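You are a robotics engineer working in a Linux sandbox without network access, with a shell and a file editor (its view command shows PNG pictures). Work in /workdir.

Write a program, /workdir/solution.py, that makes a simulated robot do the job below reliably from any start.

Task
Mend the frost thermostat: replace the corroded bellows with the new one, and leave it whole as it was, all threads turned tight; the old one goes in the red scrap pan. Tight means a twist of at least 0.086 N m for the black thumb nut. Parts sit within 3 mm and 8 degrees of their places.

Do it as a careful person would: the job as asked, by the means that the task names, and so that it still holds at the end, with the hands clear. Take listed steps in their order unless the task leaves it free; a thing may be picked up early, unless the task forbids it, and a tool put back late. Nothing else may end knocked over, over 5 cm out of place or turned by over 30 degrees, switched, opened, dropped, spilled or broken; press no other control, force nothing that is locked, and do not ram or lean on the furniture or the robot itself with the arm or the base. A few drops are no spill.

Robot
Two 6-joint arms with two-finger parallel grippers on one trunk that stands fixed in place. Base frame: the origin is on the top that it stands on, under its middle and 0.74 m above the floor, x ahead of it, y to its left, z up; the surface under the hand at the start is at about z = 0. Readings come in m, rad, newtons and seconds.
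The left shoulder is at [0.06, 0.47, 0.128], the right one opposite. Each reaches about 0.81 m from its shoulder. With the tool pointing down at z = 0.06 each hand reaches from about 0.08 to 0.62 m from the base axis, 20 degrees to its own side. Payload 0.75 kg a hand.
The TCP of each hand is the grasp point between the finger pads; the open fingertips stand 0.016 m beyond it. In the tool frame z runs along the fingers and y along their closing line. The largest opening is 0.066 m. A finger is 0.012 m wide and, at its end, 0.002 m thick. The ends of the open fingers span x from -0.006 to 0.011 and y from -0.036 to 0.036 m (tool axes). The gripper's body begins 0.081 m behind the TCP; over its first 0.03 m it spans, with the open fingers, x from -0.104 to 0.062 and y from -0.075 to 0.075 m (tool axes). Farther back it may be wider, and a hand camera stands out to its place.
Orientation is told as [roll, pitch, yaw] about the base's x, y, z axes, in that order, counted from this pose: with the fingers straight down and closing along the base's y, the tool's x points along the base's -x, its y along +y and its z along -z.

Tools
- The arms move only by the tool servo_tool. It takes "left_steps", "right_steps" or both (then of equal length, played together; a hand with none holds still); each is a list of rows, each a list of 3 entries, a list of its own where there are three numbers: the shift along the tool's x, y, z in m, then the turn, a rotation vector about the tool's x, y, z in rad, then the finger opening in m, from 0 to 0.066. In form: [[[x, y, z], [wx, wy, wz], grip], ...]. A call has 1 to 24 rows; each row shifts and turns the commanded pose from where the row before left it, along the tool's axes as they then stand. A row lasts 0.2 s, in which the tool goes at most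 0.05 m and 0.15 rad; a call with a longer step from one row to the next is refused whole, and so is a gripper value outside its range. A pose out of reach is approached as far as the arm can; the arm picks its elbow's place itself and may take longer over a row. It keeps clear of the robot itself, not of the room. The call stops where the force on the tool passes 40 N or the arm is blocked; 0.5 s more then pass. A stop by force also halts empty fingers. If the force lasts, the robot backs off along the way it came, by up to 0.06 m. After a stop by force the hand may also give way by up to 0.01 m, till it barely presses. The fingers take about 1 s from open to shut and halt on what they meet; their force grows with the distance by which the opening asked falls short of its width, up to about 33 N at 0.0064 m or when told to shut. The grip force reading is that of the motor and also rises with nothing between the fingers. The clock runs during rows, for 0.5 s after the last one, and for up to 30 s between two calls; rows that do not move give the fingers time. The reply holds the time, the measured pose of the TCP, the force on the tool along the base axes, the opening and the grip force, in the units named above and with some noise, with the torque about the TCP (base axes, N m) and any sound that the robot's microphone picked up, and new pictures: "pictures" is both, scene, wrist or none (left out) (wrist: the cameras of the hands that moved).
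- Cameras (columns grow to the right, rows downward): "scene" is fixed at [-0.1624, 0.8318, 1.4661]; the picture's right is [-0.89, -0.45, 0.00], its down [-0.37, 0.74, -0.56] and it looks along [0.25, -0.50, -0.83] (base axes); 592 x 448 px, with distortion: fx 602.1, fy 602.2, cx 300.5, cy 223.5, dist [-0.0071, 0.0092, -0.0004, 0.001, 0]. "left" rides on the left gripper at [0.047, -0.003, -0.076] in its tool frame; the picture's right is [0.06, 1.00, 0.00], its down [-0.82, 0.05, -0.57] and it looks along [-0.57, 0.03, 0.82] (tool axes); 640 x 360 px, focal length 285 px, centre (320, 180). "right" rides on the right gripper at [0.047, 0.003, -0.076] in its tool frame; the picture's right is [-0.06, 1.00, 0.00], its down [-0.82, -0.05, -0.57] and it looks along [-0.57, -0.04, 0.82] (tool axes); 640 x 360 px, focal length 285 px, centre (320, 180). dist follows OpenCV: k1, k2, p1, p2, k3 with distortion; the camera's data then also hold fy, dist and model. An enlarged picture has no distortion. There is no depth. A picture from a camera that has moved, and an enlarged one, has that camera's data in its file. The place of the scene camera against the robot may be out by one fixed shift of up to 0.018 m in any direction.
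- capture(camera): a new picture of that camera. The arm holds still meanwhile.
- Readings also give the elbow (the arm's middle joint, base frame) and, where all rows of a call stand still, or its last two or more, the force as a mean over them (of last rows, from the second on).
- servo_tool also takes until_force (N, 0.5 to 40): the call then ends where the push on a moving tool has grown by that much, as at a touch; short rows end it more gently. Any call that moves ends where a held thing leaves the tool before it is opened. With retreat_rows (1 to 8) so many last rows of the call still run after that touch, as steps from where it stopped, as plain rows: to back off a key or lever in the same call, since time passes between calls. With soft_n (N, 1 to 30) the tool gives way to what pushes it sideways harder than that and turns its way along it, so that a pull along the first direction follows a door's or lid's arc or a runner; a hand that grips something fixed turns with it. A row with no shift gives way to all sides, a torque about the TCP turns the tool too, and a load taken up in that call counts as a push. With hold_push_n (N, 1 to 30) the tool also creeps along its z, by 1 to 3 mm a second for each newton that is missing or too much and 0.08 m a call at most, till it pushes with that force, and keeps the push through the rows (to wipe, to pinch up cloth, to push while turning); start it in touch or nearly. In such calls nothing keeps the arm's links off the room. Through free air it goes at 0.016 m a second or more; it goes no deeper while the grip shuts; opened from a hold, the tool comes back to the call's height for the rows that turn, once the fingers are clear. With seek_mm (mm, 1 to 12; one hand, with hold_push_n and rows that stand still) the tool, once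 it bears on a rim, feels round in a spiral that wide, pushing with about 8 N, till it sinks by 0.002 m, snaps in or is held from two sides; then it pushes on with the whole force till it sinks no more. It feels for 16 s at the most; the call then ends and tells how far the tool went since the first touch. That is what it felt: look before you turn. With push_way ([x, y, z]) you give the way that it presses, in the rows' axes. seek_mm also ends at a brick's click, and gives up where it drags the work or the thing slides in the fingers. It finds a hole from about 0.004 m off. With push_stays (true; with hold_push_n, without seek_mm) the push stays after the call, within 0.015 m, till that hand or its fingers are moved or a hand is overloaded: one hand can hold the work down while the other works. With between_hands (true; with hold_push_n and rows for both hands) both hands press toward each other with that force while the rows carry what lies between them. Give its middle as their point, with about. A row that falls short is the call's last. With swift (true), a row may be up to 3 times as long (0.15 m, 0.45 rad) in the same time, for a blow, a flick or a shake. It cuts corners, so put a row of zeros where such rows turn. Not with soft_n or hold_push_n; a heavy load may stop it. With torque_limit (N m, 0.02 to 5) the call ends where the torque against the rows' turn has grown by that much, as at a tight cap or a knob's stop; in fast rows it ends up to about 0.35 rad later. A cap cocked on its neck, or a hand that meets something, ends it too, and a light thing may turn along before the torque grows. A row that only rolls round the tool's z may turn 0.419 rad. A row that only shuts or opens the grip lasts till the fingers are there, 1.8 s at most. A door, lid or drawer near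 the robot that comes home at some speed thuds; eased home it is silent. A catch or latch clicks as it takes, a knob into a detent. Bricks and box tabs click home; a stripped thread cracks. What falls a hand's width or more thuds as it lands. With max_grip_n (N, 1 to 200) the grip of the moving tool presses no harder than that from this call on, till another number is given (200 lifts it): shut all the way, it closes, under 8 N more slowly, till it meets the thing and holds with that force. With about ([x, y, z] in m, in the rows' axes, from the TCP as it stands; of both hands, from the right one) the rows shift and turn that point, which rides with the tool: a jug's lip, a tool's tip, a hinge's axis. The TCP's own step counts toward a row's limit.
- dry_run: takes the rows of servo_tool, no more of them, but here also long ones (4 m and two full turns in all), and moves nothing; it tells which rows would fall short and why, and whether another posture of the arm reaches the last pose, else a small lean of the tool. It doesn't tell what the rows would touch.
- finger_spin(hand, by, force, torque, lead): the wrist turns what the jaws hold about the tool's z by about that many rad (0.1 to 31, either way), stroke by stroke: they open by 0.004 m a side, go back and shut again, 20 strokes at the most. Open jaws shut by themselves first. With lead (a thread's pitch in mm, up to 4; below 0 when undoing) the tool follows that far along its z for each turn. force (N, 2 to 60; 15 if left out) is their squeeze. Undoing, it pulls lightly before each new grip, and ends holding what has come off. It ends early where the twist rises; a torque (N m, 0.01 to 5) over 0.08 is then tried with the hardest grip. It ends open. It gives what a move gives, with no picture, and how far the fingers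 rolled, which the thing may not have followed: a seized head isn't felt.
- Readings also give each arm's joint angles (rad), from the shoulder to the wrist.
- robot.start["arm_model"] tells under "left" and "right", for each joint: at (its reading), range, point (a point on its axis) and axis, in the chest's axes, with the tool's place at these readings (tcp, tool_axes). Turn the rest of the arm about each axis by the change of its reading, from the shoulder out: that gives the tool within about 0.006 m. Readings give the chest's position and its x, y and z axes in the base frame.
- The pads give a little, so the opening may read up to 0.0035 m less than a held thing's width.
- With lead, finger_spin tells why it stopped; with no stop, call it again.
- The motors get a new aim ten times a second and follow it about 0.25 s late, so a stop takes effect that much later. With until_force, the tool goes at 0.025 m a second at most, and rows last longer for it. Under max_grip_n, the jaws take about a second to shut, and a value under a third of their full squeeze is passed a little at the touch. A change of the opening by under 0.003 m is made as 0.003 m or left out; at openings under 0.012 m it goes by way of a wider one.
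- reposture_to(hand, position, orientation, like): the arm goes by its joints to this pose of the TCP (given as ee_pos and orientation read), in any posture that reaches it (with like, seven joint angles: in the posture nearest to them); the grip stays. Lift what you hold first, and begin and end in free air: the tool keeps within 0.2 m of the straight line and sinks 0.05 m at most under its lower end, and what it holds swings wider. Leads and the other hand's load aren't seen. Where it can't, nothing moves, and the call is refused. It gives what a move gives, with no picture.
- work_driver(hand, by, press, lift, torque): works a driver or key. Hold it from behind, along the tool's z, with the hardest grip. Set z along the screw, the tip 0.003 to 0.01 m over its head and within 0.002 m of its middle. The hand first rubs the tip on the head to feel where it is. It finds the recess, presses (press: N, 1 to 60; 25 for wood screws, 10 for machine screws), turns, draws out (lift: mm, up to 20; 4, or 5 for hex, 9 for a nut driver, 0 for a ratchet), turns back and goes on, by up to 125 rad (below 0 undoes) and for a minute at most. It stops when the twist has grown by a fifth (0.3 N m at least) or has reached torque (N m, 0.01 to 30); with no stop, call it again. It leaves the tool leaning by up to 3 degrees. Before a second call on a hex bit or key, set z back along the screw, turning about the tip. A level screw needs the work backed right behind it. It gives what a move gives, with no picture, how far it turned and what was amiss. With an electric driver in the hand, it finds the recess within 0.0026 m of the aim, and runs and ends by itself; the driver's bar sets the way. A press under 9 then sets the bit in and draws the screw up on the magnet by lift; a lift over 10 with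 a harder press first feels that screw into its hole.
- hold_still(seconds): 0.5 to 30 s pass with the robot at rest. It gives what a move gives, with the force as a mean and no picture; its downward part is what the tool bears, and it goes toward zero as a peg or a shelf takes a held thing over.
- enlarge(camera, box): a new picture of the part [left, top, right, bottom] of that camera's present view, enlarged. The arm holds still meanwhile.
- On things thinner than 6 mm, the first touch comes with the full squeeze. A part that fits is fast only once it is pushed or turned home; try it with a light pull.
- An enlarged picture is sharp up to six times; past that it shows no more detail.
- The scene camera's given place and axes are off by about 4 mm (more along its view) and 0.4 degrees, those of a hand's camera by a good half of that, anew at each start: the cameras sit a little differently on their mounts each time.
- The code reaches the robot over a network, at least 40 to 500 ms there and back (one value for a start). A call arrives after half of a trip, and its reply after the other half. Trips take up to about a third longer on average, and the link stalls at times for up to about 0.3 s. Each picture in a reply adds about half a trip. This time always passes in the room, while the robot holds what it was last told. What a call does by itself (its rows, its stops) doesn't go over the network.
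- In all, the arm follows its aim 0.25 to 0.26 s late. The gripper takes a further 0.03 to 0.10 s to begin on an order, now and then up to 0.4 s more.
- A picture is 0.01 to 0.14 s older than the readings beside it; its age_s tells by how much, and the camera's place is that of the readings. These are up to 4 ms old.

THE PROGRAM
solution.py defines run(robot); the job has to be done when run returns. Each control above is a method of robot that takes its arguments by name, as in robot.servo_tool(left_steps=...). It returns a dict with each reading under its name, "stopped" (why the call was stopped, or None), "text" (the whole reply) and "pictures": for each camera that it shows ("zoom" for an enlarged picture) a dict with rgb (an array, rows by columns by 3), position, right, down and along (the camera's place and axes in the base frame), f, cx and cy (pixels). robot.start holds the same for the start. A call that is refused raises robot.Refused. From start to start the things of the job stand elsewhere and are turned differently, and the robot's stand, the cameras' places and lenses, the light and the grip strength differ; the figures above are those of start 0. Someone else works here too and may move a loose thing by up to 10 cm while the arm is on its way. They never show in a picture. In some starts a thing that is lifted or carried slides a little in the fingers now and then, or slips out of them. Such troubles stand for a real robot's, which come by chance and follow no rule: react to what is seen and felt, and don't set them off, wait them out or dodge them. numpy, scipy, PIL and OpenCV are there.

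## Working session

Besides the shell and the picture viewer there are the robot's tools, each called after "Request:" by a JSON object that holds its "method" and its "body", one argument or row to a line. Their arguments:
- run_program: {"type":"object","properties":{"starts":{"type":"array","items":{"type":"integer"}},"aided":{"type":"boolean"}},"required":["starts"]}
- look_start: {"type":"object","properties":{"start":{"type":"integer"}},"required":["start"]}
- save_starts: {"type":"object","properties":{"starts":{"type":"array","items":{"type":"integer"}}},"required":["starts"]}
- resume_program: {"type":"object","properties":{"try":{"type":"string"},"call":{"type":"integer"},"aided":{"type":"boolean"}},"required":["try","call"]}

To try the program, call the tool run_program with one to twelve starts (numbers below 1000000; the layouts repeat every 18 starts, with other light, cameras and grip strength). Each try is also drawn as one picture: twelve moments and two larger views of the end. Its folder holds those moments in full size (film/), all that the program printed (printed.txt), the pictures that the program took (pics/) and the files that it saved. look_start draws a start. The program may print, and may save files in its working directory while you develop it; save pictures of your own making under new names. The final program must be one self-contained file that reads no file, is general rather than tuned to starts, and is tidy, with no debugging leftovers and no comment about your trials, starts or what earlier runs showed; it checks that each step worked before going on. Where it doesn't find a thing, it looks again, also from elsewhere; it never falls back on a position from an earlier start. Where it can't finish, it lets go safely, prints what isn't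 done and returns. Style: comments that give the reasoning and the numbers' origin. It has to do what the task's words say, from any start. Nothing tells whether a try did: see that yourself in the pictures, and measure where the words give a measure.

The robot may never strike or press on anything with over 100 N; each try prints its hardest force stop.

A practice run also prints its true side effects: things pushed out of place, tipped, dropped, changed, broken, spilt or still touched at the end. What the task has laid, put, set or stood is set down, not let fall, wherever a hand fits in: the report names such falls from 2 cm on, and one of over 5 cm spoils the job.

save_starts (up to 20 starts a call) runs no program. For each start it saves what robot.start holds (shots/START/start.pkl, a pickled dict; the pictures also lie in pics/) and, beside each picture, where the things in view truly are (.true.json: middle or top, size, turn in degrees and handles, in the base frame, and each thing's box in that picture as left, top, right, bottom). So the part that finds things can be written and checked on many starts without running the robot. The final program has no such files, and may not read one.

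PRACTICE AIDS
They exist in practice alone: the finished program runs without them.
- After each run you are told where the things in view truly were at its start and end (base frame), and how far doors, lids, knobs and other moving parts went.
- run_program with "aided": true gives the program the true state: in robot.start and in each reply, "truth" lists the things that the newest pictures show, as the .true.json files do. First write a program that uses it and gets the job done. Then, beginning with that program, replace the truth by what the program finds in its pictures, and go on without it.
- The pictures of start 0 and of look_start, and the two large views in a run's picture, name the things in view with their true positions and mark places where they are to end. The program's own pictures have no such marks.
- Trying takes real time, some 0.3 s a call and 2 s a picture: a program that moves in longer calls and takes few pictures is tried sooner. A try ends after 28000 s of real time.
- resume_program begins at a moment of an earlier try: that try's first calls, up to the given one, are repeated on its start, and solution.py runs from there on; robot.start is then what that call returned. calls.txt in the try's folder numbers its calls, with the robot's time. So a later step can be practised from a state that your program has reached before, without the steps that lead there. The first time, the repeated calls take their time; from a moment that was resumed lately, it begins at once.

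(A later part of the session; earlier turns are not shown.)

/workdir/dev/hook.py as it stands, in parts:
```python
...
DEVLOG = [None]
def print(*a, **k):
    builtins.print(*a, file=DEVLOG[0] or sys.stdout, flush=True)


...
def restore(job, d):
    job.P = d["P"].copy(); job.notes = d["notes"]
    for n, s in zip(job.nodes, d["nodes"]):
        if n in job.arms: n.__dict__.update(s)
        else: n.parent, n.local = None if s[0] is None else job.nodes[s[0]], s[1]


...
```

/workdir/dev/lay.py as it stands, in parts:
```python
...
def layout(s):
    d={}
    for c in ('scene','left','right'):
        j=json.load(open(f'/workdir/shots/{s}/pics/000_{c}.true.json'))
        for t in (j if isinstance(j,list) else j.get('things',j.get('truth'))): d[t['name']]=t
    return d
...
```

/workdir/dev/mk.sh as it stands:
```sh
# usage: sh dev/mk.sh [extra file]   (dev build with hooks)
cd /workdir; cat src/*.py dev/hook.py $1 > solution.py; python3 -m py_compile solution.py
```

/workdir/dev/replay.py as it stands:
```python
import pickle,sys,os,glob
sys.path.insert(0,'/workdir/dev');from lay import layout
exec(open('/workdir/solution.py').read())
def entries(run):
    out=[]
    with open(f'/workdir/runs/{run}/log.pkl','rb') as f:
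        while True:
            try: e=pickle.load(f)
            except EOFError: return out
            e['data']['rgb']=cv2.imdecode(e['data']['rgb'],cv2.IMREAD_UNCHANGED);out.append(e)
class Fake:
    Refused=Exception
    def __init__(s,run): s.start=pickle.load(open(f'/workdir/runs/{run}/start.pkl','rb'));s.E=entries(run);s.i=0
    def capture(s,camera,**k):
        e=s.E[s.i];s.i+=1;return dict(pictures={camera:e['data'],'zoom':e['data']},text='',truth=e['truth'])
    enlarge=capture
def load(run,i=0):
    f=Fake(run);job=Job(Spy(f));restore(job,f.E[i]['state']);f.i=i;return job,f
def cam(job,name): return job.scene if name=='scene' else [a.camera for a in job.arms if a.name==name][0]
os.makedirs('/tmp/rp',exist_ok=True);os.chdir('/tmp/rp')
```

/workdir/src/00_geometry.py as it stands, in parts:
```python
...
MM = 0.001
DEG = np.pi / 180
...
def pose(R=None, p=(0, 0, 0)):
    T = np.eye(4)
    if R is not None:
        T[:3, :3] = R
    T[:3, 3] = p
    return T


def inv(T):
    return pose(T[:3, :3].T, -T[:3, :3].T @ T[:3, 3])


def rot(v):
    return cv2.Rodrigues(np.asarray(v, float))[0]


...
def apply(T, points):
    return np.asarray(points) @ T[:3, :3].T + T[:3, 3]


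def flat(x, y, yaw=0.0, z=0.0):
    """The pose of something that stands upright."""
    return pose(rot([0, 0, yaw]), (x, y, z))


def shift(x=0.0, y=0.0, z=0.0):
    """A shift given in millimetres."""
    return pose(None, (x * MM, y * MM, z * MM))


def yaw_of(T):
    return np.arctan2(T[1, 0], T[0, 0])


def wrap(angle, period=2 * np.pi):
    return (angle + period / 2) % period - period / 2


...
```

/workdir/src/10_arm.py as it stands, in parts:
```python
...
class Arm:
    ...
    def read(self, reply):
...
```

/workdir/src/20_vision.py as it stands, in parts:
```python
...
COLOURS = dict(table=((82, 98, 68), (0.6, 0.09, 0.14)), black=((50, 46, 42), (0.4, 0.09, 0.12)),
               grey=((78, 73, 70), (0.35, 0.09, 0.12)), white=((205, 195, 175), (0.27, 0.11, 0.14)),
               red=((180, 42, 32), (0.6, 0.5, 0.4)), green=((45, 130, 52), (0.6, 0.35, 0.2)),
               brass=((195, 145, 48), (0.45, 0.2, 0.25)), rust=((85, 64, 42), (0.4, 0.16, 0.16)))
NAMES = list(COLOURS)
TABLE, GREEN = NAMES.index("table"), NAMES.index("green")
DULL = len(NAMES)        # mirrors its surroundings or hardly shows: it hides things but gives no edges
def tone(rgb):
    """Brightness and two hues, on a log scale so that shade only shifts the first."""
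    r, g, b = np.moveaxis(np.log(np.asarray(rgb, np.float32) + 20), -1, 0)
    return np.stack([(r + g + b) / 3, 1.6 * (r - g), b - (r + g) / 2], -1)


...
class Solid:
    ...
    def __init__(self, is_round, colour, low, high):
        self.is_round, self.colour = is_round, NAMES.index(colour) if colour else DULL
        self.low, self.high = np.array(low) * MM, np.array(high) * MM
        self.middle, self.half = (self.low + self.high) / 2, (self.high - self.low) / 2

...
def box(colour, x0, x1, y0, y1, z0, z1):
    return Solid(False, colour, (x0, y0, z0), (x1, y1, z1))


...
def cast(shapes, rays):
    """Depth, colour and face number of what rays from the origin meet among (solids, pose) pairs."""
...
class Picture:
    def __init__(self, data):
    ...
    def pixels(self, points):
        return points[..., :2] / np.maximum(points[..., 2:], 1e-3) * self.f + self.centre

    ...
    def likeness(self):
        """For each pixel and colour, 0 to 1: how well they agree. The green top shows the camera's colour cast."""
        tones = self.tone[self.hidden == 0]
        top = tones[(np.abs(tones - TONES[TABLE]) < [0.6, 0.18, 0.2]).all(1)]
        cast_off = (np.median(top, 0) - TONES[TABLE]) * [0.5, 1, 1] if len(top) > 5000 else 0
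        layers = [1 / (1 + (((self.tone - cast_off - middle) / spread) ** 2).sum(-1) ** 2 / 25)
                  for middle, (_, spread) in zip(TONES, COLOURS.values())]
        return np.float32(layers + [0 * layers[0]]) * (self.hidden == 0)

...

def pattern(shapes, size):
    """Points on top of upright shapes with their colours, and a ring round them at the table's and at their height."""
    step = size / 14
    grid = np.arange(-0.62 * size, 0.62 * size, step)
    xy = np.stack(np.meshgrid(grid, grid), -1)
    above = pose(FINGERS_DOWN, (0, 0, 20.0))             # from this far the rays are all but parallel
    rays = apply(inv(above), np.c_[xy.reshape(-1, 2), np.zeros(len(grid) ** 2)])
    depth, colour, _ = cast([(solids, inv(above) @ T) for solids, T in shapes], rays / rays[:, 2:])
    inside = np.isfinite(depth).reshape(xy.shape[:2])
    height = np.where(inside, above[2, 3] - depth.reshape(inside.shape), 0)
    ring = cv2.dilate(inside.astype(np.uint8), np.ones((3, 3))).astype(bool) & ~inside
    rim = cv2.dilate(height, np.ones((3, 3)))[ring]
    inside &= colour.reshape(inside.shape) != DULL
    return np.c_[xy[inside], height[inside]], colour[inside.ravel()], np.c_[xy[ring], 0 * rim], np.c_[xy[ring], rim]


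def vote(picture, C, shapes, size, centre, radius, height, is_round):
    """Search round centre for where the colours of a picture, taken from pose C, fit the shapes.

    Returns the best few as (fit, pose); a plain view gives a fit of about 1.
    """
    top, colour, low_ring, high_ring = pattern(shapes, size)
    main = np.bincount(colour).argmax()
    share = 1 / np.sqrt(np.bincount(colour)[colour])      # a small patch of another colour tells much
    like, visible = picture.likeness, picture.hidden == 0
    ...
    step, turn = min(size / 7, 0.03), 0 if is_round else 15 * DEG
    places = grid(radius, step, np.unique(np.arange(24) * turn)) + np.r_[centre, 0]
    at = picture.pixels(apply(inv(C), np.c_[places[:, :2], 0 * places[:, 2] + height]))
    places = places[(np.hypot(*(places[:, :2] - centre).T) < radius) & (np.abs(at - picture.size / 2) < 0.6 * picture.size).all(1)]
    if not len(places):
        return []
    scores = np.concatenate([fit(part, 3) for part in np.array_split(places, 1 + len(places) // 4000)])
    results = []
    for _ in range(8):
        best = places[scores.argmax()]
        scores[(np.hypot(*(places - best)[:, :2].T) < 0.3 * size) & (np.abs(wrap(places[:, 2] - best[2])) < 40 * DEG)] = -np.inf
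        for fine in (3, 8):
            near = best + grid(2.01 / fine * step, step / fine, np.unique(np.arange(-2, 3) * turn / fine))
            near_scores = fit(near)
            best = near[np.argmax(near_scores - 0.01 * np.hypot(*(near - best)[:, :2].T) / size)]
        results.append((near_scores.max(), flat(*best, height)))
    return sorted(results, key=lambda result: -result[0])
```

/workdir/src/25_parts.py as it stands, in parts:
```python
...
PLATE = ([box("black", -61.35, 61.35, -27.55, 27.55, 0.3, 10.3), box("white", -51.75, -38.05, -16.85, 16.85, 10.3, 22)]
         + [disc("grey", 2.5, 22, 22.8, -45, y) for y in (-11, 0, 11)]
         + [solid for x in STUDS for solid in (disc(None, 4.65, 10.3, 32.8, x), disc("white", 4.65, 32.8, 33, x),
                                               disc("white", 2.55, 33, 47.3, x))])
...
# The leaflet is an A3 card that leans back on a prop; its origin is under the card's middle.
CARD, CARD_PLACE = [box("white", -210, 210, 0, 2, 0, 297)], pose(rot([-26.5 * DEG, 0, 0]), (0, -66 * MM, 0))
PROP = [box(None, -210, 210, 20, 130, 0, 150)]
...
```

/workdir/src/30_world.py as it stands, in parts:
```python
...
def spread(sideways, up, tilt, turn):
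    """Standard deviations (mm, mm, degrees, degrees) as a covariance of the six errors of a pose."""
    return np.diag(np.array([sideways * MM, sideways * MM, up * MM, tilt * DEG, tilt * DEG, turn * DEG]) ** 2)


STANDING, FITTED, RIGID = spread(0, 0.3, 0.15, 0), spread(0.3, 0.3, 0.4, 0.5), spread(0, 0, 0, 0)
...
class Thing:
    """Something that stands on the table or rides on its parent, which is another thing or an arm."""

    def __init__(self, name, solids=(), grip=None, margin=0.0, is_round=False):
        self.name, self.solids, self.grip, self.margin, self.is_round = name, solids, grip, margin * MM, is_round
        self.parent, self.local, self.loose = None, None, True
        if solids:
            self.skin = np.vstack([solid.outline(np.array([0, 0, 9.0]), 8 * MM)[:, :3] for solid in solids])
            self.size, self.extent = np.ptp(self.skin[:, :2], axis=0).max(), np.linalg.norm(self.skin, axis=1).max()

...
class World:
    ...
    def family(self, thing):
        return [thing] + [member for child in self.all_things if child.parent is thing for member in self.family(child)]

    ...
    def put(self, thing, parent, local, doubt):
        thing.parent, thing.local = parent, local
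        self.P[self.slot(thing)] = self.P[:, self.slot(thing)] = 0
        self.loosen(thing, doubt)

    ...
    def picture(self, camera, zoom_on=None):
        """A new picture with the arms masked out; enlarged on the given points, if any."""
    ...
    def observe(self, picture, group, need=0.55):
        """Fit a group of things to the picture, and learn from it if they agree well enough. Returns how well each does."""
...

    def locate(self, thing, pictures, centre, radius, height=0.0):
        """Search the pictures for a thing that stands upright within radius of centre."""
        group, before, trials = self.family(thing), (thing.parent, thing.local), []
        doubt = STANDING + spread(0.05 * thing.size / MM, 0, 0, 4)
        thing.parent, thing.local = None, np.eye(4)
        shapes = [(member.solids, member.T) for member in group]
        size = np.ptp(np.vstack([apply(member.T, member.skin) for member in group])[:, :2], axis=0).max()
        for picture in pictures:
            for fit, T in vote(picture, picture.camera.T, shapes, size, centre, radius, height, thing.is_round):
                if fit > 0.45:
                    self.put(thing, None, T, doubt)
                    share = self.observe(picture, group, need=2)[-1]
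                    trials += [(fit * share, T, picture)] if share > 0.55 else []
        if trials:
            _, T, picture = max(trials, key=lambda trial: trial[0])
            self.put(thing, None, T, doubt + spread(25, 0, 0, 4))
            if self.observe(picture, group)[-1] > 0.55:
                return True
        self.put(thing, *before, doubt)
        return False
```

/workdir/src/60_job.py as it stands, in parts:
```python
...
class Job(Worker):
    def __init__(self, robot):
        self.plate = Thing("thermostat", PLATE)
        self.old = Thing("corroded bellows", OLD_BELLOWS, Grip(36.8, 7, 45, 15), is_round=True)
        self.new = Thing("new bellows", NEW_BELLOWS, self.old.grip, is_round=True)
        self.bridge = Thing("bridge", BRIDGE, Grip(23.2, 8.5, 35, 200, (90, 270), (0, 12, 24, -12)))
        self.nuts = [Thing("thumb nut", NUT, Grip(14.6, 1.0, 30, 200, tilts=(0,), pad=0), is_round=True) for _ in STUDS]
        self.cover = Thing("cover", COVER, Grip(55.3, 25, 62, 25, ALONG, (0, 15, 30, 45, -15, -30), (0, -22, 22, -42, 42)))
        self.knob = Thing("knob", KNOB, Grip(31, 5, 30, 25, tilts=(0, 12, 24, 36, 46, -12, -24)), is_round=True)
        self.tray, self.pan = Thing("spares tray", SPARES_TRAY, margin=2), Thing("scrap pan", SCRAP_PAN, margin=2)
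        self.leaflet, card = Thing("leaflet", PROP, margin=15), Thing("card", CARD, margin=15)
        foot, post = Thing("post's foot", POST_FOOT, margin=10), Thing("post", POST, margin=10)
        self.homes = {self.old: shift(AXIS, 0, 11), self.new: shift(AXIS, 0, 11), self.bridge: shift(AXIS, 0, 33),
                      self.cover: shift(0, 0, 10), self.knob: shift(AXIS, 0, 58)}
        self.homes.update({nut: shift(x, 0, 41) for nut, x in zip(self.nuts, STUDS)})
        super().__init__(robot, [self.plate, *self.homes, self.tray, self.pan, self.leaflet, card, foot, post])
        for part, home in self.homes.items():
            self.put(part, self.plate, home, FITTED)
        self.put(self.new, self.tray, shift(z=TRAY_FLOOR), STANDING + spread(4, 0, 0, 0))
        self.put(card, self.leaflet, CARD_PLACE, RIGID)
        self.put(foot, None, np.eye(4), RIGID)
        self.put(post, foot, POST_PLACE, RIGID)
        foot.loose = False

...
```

View /tmp/m.png

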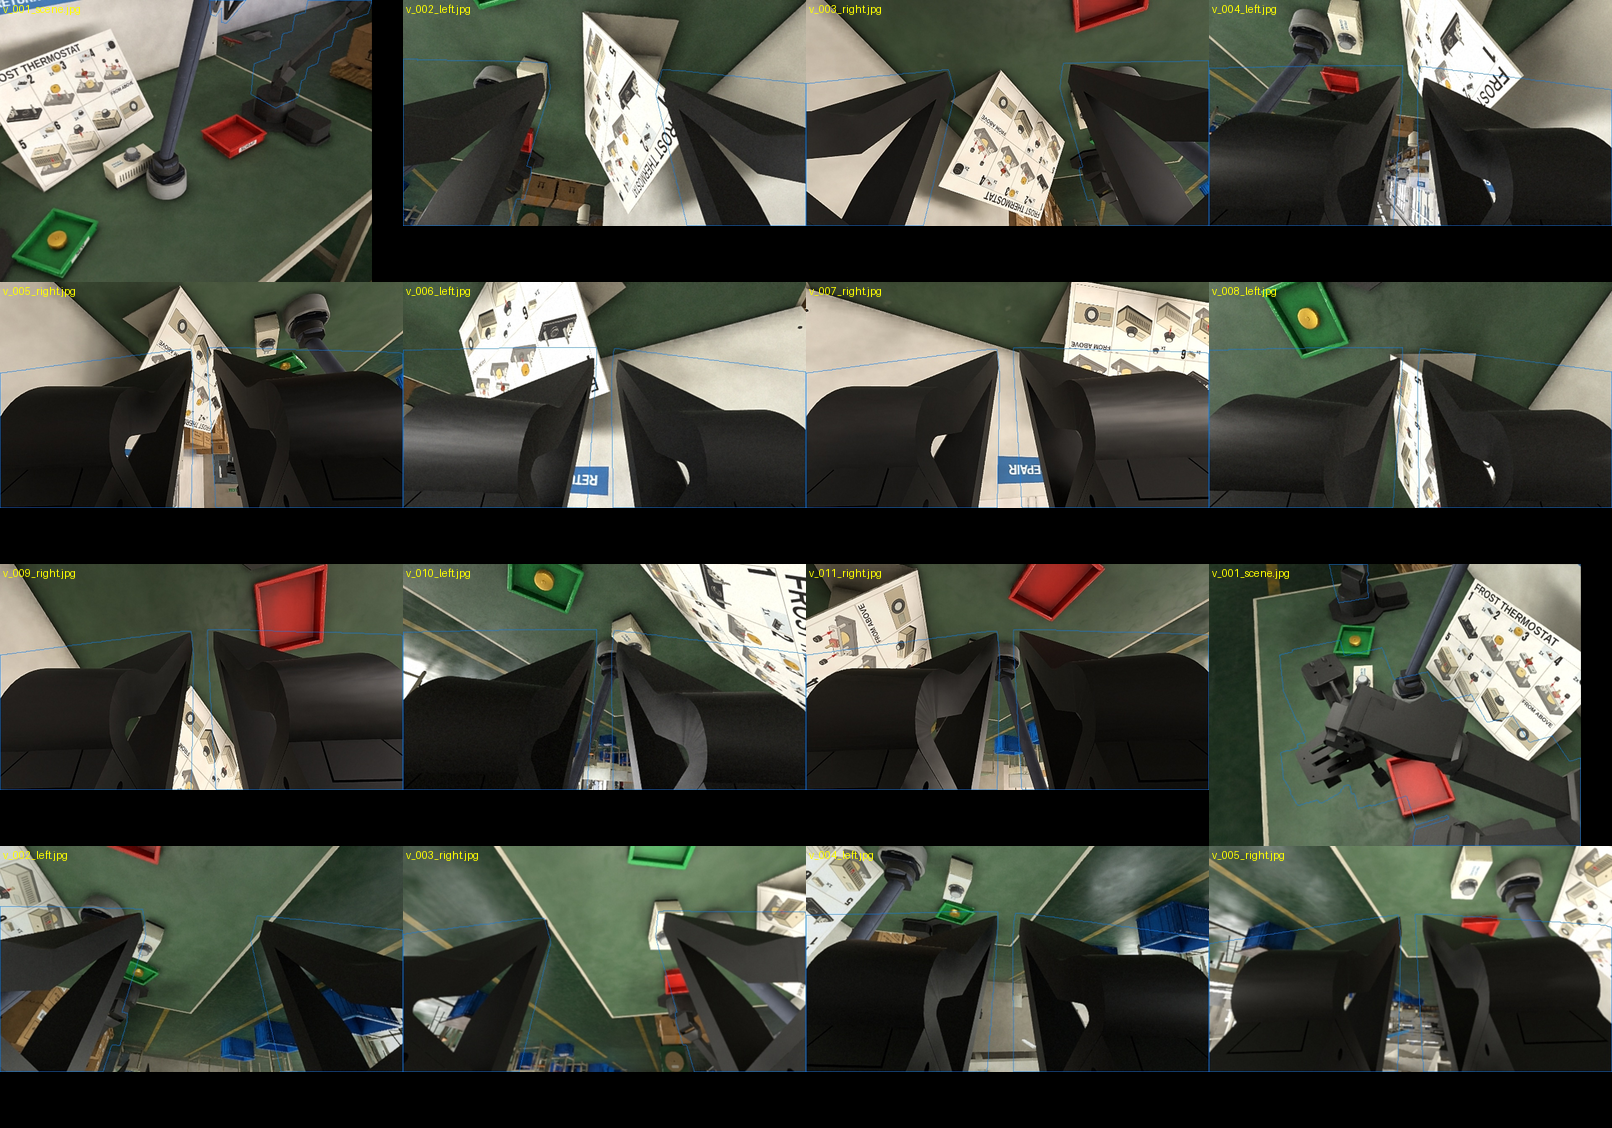

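```bash
cd /workdir; python3 - <<'E'
s=open('src/30_world.py').read()
a=s.index('    def locate(')
s=s[:a]+'''    def sightings(self, thing, picture, centre, radius, height):
        """Where in this picture a thing may stand, upright and within radius of centre, as (evidence, pose)."""
        group, found = self.family(thing), []
        self.put(thing, None, np.eye(4), RIGID)
        shapes = [(member.solids, member.T) for member in group]
        size = np.ptp(np.vstack([apply(member.T, member.skin) for member in group])[:, :2], axis=0).max()
        for fit, T in vote(picture, picture.camera.T, shapes, size, centre, radius, height, thing.is_round):
            # Colours tell little of which way round a box stands; its edges do.
            for turn in range(0, 360, thing.likeness) if fit > 0.3 else ():
                self.put(thing, None, T @ flat(0, 0, turn * DEG), STANDING + spread(0.05 * size / MM, 0, 0, 4))
                found.append((fit, self.observe(picture, group, need=2)[-1], thing.T))
        return found
'''
s=s.replace("def __init__(self, name, solids=(), grip=None, margin=0.0, is_round=False):","def __init__(self, name, solids=(), grip=None, margin=0.0, is_round=False, likeness=360):")
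s=s.replace("None, None, True\n","None, None, True\n        self.likeness = likeness\n")
open('src/30_world.py','w').write(s)
s=open('src/20_vision.py').read()
s=s.replace('''    for _ in range(8):
        best = places[scores.argmax()]
        scores[(np.hypot(*(places - best)[:, :2].T) < 0.3 * size) & (np.abs(wrap(places[:, 2] - best[2])) < 40 * DEG)] = -np.inf''','''    for _ in range(4):
        best = places[scores.argmax()]
        scores[(np.hypot(*(places - best)[:, :2].T) < 0.3 * size) & (np.abs(wrap(places[:, 2] - best[2], np.pi / 2)) < 25 * DEG)] = -np.inf''')
open('src/20_vision.py','w').write(s)
s=open('src/60_job.py').read()
s=s.replace('Thing("thermostat", PLATE)','Thing("thermostat", PLATE, likeness=180)').replace("margin=2)","margin=2, likeness=90)")
open('src/60_job.py','w').write(s)
E
sh dev/mk.sh
cat > dev/sv.py <<'E'
exec(open('/workdir/dev/replay.py').read())
DEVLOG[0]=open('/tmp/rp/dev.txt','w');R=[]
for run in sys.argv[2:]:
    run=os.path.basename(run);s=int(run.split('start')[1]);job,f=load(run);d=layout(s%18)
    if s%18!=10: d.update(layout(s%18+18))
    else: d['spares tray']=dict(centre=[-.006,.287],yaw=-57)
    for i,e in enumerate(f.E):
        for th,n,per,rad in ((job.plate,'vented cover',360,.45),(job.tray,'spares tray',180,.6),(job.pan,'scrap pan',180,.6),(job.leaflet,'leaflet',360,.75)):
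            restore(job,e['state']);f.i=i
            if th is job.plate: p=job.picture(cam(job,e['camera']))
            t=time.time()
            for fit,sh,T in job.sightings(th,p,np.array([.15,0]),rad,0):
                Tt=flat(*d[n]['centre'][:2],d[n]['yaw']*DEG)@shift(y=-30 if n=='leaflet' else 0) if n in d else np.eye(4)
                R.append((s,i,th.name,fit,sh,*(T-Tt)[:2,3]*1000,wrap(yaw_of(T)-yaw_of(Tt),per*DEG)/DEG,n in d,time.time()-t))
pickle.dump(R,open(sys.argv[1],'wb'))
E
cat > dev/sv2.py <<'E'
import pickle,numpy as np
R=pickle.load(open('/tmp/a.pk','rb'))+pickle.load(open('/tmp/b.pk','rb'))
for n in ('thermostat','spares tray','scrap pan','leaflet'):
    print(n)
    for s in sorted({r[0] for r in R}):
        o='%2d '%s
        for i in range(11):
            c=[r for r in R if r[:3]==(s,i,n)]
            if not c: o+='    .    ';continue
            b=max(c,key=lambda r:r[3]*r[4]);pos=np.hypot(b[5],b[6])<70
            o+=' %2.0f/%2.0f%s'%(min(b[3]*100,99),min(b[4]*100,99),'?  ' if not b[8] else '   ' if pos and abs(b[7])<20 else 'y  ' if pos else 'XX ')
        print(o)
print(np.mean([r[-1] for r in R]))
E
export OMP_NUM_THREADS=1 OPENBLAS_NUM_THREADS=1; (python3 dev/sv.py /tmp/a.pk runs/032_start3* runs/032_start4[0-4] & python3 dev/sv.py /tmp/b.pk runs/032_start4[5-7] runs/033*; wait); python3 dev/sv2.py
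```

```text
thermostat
36  59/90    59/34XX  51/68y   84/20XX  79/15XX  55/46XX  60/33XX     .        .     54/25XX  30/ 3XX 
37  94/93    64/91    80/94    89/31XX  60/93    73/89    75/92       .     34/73    31/ 0XX  81/92   
38  62/82    71/90    71/90    81/88    57/45XX  77/86    73/91       .     41/40XX  76/89    62/89   
39  76/85    85/92    69/91    61/88    63/27XX  83/87    73/94       .     35/34y   88/88    80/89   
40  85/40XX  57/93    81/87    57/95    75/24XX  52/36y   50/84       .        .     41/46y   79/83   
41  67/24XX  89/93    66/90    89/93    72/26XX  63/92    83/94       .     30/ 0y   85/93    68/93   
42  75/87    82/91    72/91    86/84    78/91    63/90    50/88    53/19XX     .     52/89    72/91   
43  86/93    55/92    68/91    40/45y   61/91    92/92    73/93    61/72    30/83    46/21XX  54/40y  
44  69/93    57/90    50/73    76/30XX  85/24XX  73/91    61/84       .        .     56/88    48/85   
45  46/22XX  59/26XX  50/41XX  86/59XX  79/78    33/ 8XX  31/ 3XX  45/47XX     .     58/66XX  54/81   
46  78/26XX  44/29XX  43/22XX  57/31y   79/ 5XX  44/28XX  80/15XX  32/24XX  37/24XX  35/76y   32/33XX 
47  76/94    69/43XX  88/93    68/22XX  72/90    66/41XX  84/91    33/42XX  44/83    63/25XX  91/94   
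48  75/90    60/91    58/84    91/92    78/91    47/34XX  46/14XX  43/38XX  37/24XX  45/86    33/25XX 
49  90/94    60/86    92/91    55/66    84/91    69/87    76/92    54/66    45/77    42/64y   70/90   
50  51/86    83/93    55/81    79/81    64/30XX  73/92    55/88    33/45XX  54/78    67/74    45/89   
51  86/29XX  67/90    72/94    55/84    88/29XX  53/93    73/61XX  33/51y      .     45/69    68/92   
52  79/92    87/28XX  75/91    86/37XX  61/65y   77/85    72/94    62/46       .     74/57XX  61/52   
53  44/89    49/35XX  35/27y   60/93    61/89    37/19y   30/19XX     .     53/46XX  35/47y   65/28XX 
spares tray
36  47/85    58/86    49/79XX     .        .        .     32/61XX     .        .     63/84       .    
37  79/77    59/74    55/75    76/87    59/69       .     47/68y      .        .     72/86       .    
38  64/84y   65/91    47/78       .        .        .        .     44/82       .     54/82       .    
39     .     63/88    67/41    32/80    44/52XX  70/91    65/47y      .     48/55y      .     69/47   
40  64/82    62/89    61/82y      .     50/63       .     53/74       .        .     54/83       .    
41  69/69    87/86    72/72       .        .     58/81    73/79       .     34/74       .        .    
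42  66/72    67/64y   48/91       .        .        .        .        .        .        .     57/87   
43  69/83    61/82    53/84    73/81    71/70       .     39/81       .        .     72/81       .    
44  59/89    57/53    47/70XX     .        .        .     34/56       .        .     52/83       .    
45  66/84    43/61XX     .     34/43XX     .        .        .        .     46/91       .     40/86   
46  67/66       .        .        .        .        .        .     86/83       .     67/91       .    
47  68/86    65/84y   54/86       .     41/69    36/83    84/80y      .        .        .        .    
48  68/82       .        .        .        .        .        .     60/74       .     50/90       .    
49  72/79    57/77    76/76y      .     61/66       .     58/69y      .        .     64/84       .    
50  53/79    36/64    40/74XX     .        .        .        .     54/90       .     59/64y      .    
51  70/77    63/93    55/76       .        .        .        .        .        .     60/91       .    
52     .     70/86    57/55       .        .     72/86       .        .        .        .     61/39XX 
53  64/80       .     49/82    32/61       .        .        .        .     57/83       .     68/83   
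scrap pan
36  72/82y   58/72y   74/82       .     69/70XX  57/31y      .        .        .        .     60/85   
37  57/82y   60/81XX  81/86       .        .     72/47XX     .        .     70/76       .        .    
38     .     76/68y   81/85    41/75    53/84XX  99/75    45/75y   53/82       .     30/30    42/85XX 
39  81/73    80/80    48/83    35/76y      .     78/68y      .     68/69    55/82       .        .    
40  81/85    81/77    88/88    74/79    73/84    88/69    89/81    45/67    42/77y   75/79y   97/83   
41  76/73    79/68y   85/82    50/35y      .     71/76    33/80y   43/67    50/71    41/58XX     .    
42  79/78    31/73y      .        .        .        .        .     69/33       .     70/63       .    
43  84/85    61/61XX  77/79       .     73/81    42/45y      .        .        .        .     88/87   
44  76/91    61/76    82/77    31/63y      .     77/55y   30/77    31/53    41/54y      .        .    
45     .        .        .        .        .        .        .     63/75       .     56/79       .    
46  65/64       .     41/72       .        .        .        .        .     81/33       .     81/76   
47  72/87    92/39XX     .     62/64XX     .     86/48XX     .     61/58XX  57/85    31/30XX     .    
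48  35/73y      .     72/74    80/71       .        .        .        .     66/86       .     91/66   
49  77/91    76/63y   42/81       .        .     69/68y      .        .     65/90       .        .    
50  73/75    77/74y   83/57    85/69    71/87XX  51/66y      .        .        .        .     69/83   
51  74/85    80/76    80/91y   45/59XX     .     65/50    31/78y   49/51    63/80y      .        .    
52  72/83y   87/47XX  42/58y   31/55XX     .     72/55y   52/85    56/72XX  59/88       .        .    
53     .     63/74y      .        .     60/68       .        .        .        .     68/69       .    
leaflet
36  81/95    59/30XX  77/25XX  51/25XX  31/72XX  48/13XX  57/30XX     .        .     35/ 5XX     .    
37  61/26XX  67/22XX  82/28XX  52/18XX  36/14XX  51/25XX  48/23XX     .        .        .        .    
38  48/22XX  69/30XX  60/54XX  49/16XX  30/30XX  40/30XX  45/ 7XX     .        .        .        .    
39  73/67    63/30XX  62/30XX  45/19XX  34/30XX  52/15y   45/16XX     .        .        .        .    
40  65/30XX  74/12XX  50/30XX  40/29XX  49/13XX  48/30XX  45/30XX     .        .        .     43/30XX 
41  54/28XX  71/18XX  53/22XX  45/31XX  33/74    49/30XX  41/17XX     .        .        .        .    
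42  55/41?      .        .     36/22?   32/35?      .        .        .        .     39/ 0?   33/ 0?  
43  64/33y   68/30XX  45/39XX  36/30XX  40/25XX  49/30XX  41/30XX     .        .     50/30XX  49/30XX 
44  51/28y   64/20y   77/30XX  32/20XX  52/22XX  34/31XX  40/26XX     .        .        .        .    
45  47/32?      .        .     45/20?   45/30?      .     33/ 8?      .        .     46/30?   51/30?  
46  54/32XX  72/38    60/29y   50/35    52/ 4XX  45/25XX  45/20XX  41/30       .     50/30    32/81XX 
47  67/29XX  68/28XX  54/30XX  38/52XX  49/27XX  45/30XX  41/24XX     .        .     47/30XX     .    
48  64/25y   73/62    60/27y   43/30XX  45/30XX  52/51    50/72    35/30XX  31/ 0XX  46/31XX  42/70y  
49  61/22y   77/27y   71/30XX  41/55XX  43/31XX  46/24XX  46/32XX     .        .     53/19XX  53/30y  
50  62/28XX  67/32XX  60/44    47/16y   50/16XX  41/22XX  56/11XX     .        .        .     43/30XX 
51  62/27XX  65/35XX  69/30XX  31/20XX  47/30XX  31/13XX  42/20XX     .        .        .        .    
52  61/26y   74/20y   40/30XX  31/15XX  37/72XX  53/30XX  40/21XX     .        .     34/25XX     .    
53  44/29?      .     31/30?   37/11?   36/26?      .     35/14?      .        .     42/ 8?   47/ 0?  
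0.6345910358448749
```

```bash
cd /workdir; python3 - <<'E'
s=open('src/20_vision.py').read()
s=s.replace('''rust=((85, 64, 42), (0.4, 0.16, 0.16)))
NAMES = list(COLOURS)
TABLE, GREEN = NAMES.index("table"), NAMES.index("green")''','''rust=((85, 64, 42), (0.4, 0.16, 0.16)),
               printed=((225, 218, 205), (0.25, 0.11, 0.14)))
NAMES = list(COLOURS)
TABLE, GREEN, PRINTED = NAMES.index("table"), NAMES.index("green"), NAMES.index("printed")''')
s=s.replace('''        return np.float32(layers + [0 * layers[0]]) * (self.hidden == 0)''','''        # Unlike a white wall, printed paper has strokes on it.
        kernel = np.ones((17, 17))
        paper = cv2.morphologyEx(layers[PRINTED], cv2.MORPH_CLOSE, kernel) * (self.hidden == 0)
        strokes = (cv2.morphologyEx(self.tone[..., 0], cv2.MORPH_BLACKHAT, kernel) > 0.2) * (paper > 0.5)
        layers[PRINTED] = paper * np.minimum(cv2.blur(np.float32(strokes), (41, 41)) / 0.08, 1)
        return np.float32(layers + [0 * layers[0]]) * (self.hidden == 0)''')
open('src/20_vision.py','w').write(s)
s=open('src/25_parts.py').read()
s=s.replace('[box("white", -210, 210, 0, 2, 0, 297)]','[box("printed", -210, 210, 0, 2, 0, 297)]')
open('src/25_parts.py','w').write(s)
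E
sh dev/mk.sh; cat > /tmp/a.py <<'E'
exec(open('/workdir/dev/replay.py').read())
ims=[]
for run in ('032_start37','032_start43','032_start46','033_start52'):
    job,f=load(run);s=int(run[-2:]);d=layout(s%18);Tt=flat(*d['leaflet']['centre'][:2],d['leaflet']['yaw']*DEG)@shift(y=-30)
    for i in (0,1,2):
        restore(job,f.E[i]['state']);p=job.picture(cam(job,f.E[i]['camera']))
        im=(p.rgb[...,::-1]*.7).astype(np.uint8);im[...,2]=np.clip(im[...,2]*.5+160*p.likeness[PRINTED],0,255)
        c=p.pixels(apply(inv(p.camera.T)@Tt@CARD_PLACE,np.array([[-210,0,0],[210,0,0],[210,0,297],[-210,0,297]])*MM));cv2.polylines(im,[c.astype(np.int32)],True,(0,255,255))
        ims.append(cv2.resize(im,(480,320)))
cv2.imwrite('/tmp/m.png',np.vstack([np.hstack(ims[i:i+3]) for i in range(0,12,3)]))
E
python3 /tmp/a.py
```

```text
(no output)
```

View /tmp/m.png

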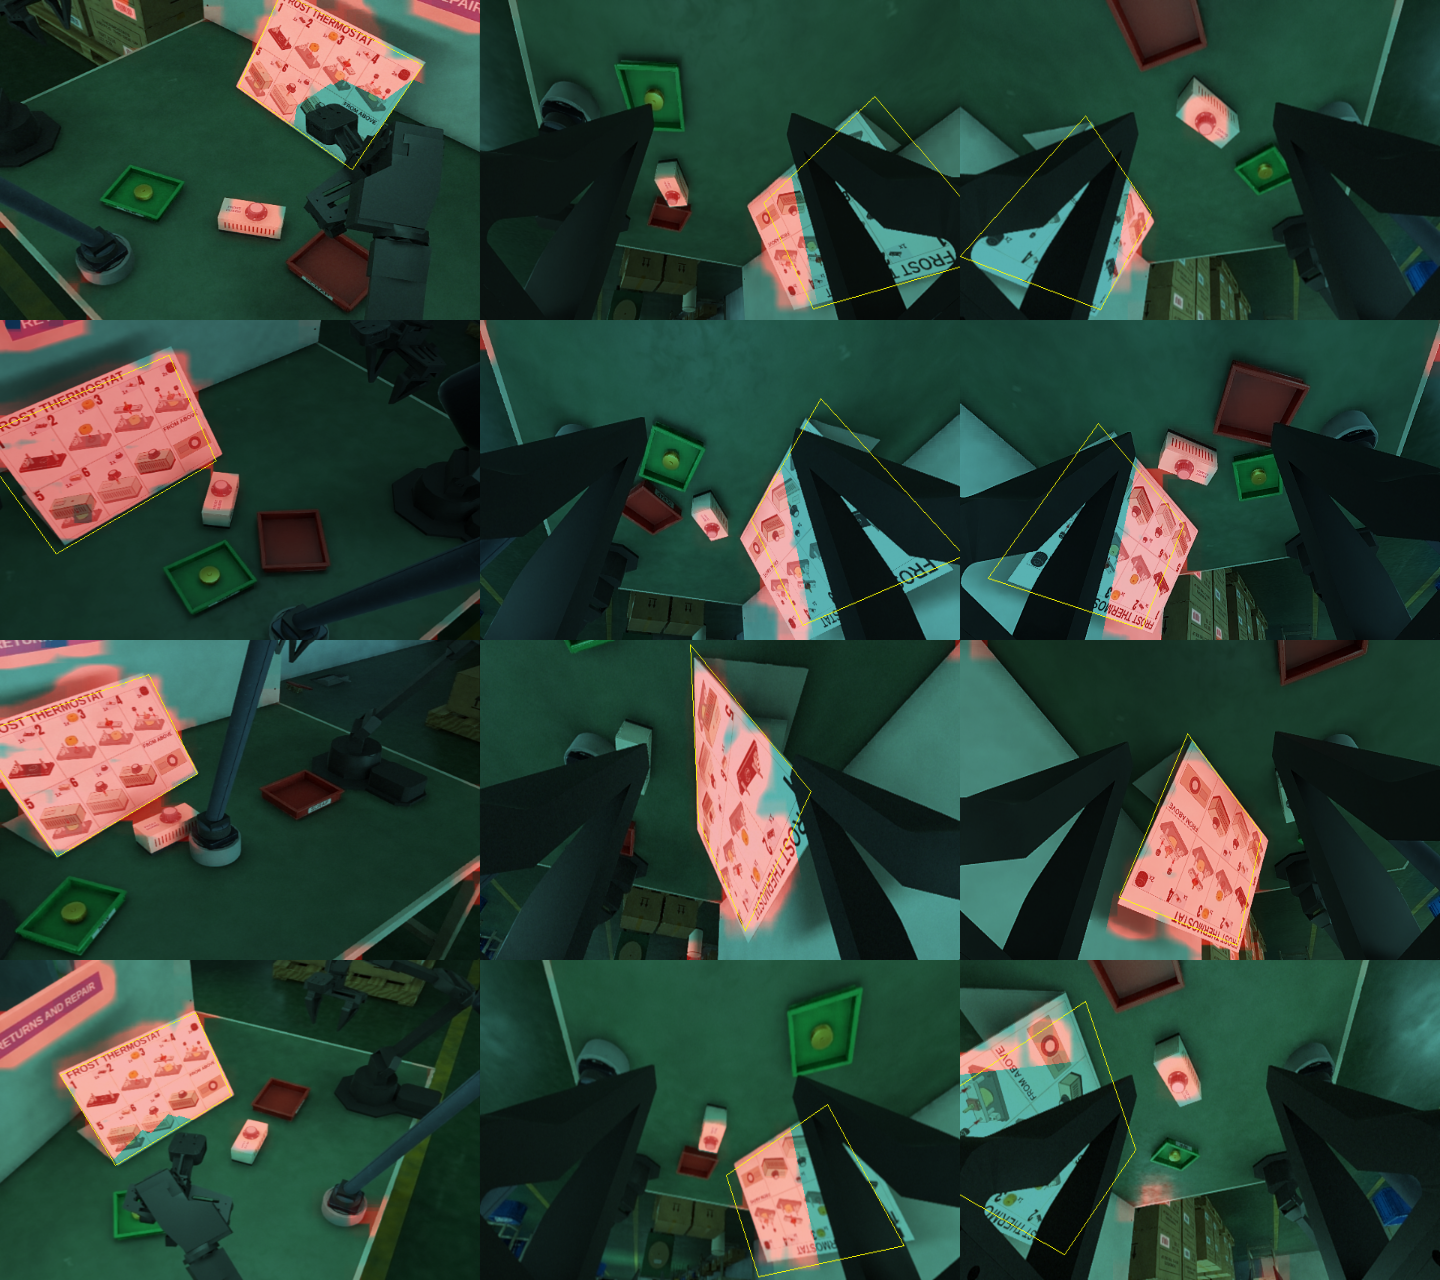

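```bash
cd /workdir; python3 - <<'E'
s=open('src/20_vision.py').read()
a=s.index('def pattern(');b=s.index('def vote(')
s=s[:a]+'''def pattern(shapes, size):
    """Points on top of upright shapes with their colours, and a ring round them at the heights of their underside and top."""
    grid = np.arange(-8.5, 9) * size / 14
    xy = np.stack(np.meshgrid(grid, grid), -1)

    def surface(side):
        eye = pose(rot([np.pi * (side > 0), 0, 0]), (0, 0, 20.0 * side))       # from this far the rays are all but parallel
        rays = apply(inv(eye), np.c_[xy.reshape(-1, 2), np.zeros(len(grid) ** 2)])
        depth, colour, _ = cast([([s for s in solids if s.colour != DULL], inv(eye) @ T) for solids, T in shapes], rays / rays[:, 2:])
        return np.where(np.isfinite(depth), 20.0 - depth, -1).reshape(xy.shape[:2]), colour.reshape(xy.shape[:2])

    (top, colour), (minus_bottom, _) = surface(1), surface(-1)
    rim, minus_foot = cv2.dilate(top, np.ones((3, 3))), cv2.dilate(minus_bottom, np.ones((3, 3)))
    inside, ring = top > -1, (top == -1) & (rim > -1)
    return np.c_[xy[inside], top[inside]], colour[inside], np.c_[xy[ring], -minus_foot[ring]], np.c_[xy[ring], rim[ring]]


'''+s[b:]
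open('src/20_vision.py','w').write(s)
E
sh dev/mk.sh; export OMP_NUM_THREADS=1 OPENBLAS_NUM_THREADS=1; sed -i 's/for i,e in enumerate(f.E):/for i,e in enumerate(f.E[:7]):/' dev/sv.py; sed -i 's/range(11)/range(7)/' dev/sv2.py; (python3 dev/sv.py /tmp/a.pk runs/032_start3* runs/032_start4[0-4] & python3 dev/sv.py /tmp/b.pk runs/032_start4[5-7] runs/033*; wait); python3 dev/sv2.py > /tmp/o.txt; paste <(sed -n 1,19p /tmp/o.txt) <(sed -n 58,76p /tmp/o.txt) -d'|'
```

```text
thermostat|leaflet
36  58/90    79/35XX  43/80XX  85/20XX  79/15XX  49/46XX  59/33XX |36  75/95    60/22XX  63/30XX  40/21XX     .     41/12XX  32/30XX 
37  96/93    69/91    78/94    89/38XX  68/21XX  66/89    72/92   |37  39/17XX  56/27XX  32/22XX  33/20XX     .     43/16y   39/30XX 
38  64/82    66/90    71/93    85/88    76/23XX  77/86    72/91   |38  48/91    55/30XX  51/75    34/20XX     .     41/19XX     .    
39  77/85    85/92    72/91    68/87    71/88    86/87    68/93   |39  65/69    31/ 0XX  48/26XX  33/30    32/78XX  49/17XX  35/ 4XX 
40  71/93    57/93    78/87    52/95    71/23XX  56/54XX  46/38y  |40  44/37       .     49/27y   32/30XX     .     43/30XX  46/23XX 
41  63/95    87/93    63/90    92/93    76/26XX  70/93    78/94   |41  49/23XX     .     50/30XX  41/28XX     .     50/31XX     .    
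42  59/87    81/91    72/91    84/84    77/91    56/90    51/88   |42  42/25?      .        .     38/19?   40/30?      .        .    
43  92/93    49/74    70/89    52/43XX  60/91    86/92    75/93   |43  65/22    48/67XX  48/38    34/29XX  30/16XX  46/30XX  33/ 6XX 
44  69/91    54/90    49/73    74/22XX  77/24XX  74/91    61/85   |44  62/94    53/78    67/30XX     .     38/22XX     .     37/15y  
45  34/38XX  51/18XX  52/37XX  90/56XX  80/78    33/ 7XX  31/ 3XX |45  45/45?      .        .     40/30?   37/27?      .     41/30?  
46  81/25XX  35/39XX  42/26XX  69/85    49/27XX  44/32XX  78/20XX |46  59/51    64/44    61/95    41/38    37/28XX  31/55XX  36/80   
47  74/94    68/43XX  78/93    67/18XX  73/90    61/33XX  75/91   |47  39/71    52/28XX  34/66    35/52XX  36/30y      .     40/20XX 
48  72/90    65/91    57/71y   93/92    78/91    49/35XX  43/24XX |48  60/72    63/75    60/72    44/67    36/30XX  45/58    41/69XX 
49  91/94    60/89    85/90    56/59    86/91    70/88    69/92   |49  65/77    59/81    46/29XX  32/75    35/25XX     .     32/21XX 
50  55/83    81/93    51/73    78/81    70/29XX  74/92    55/84   |50  35/19XX     .     59/65    37/20XX     .     35/13XX     .    
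51  87/29XX  64/90    70/94    53/80    71/93    55/93    74/54XX |51  61/54    53/71    30/86       .     35/30       .     33/13XX 
52  78/92    82/57    72/91    91/31XX  61/68y   81/85    71/94   |52  47/78    39/28XX     .        .     36/72XX  35/26XX  40/30XX 
53  49/89    48/35XX  48/24XX  53/93    70/89    30/ 4XX  31/ 0XX |53  61/30?      .        .        .        .        .        .    
```

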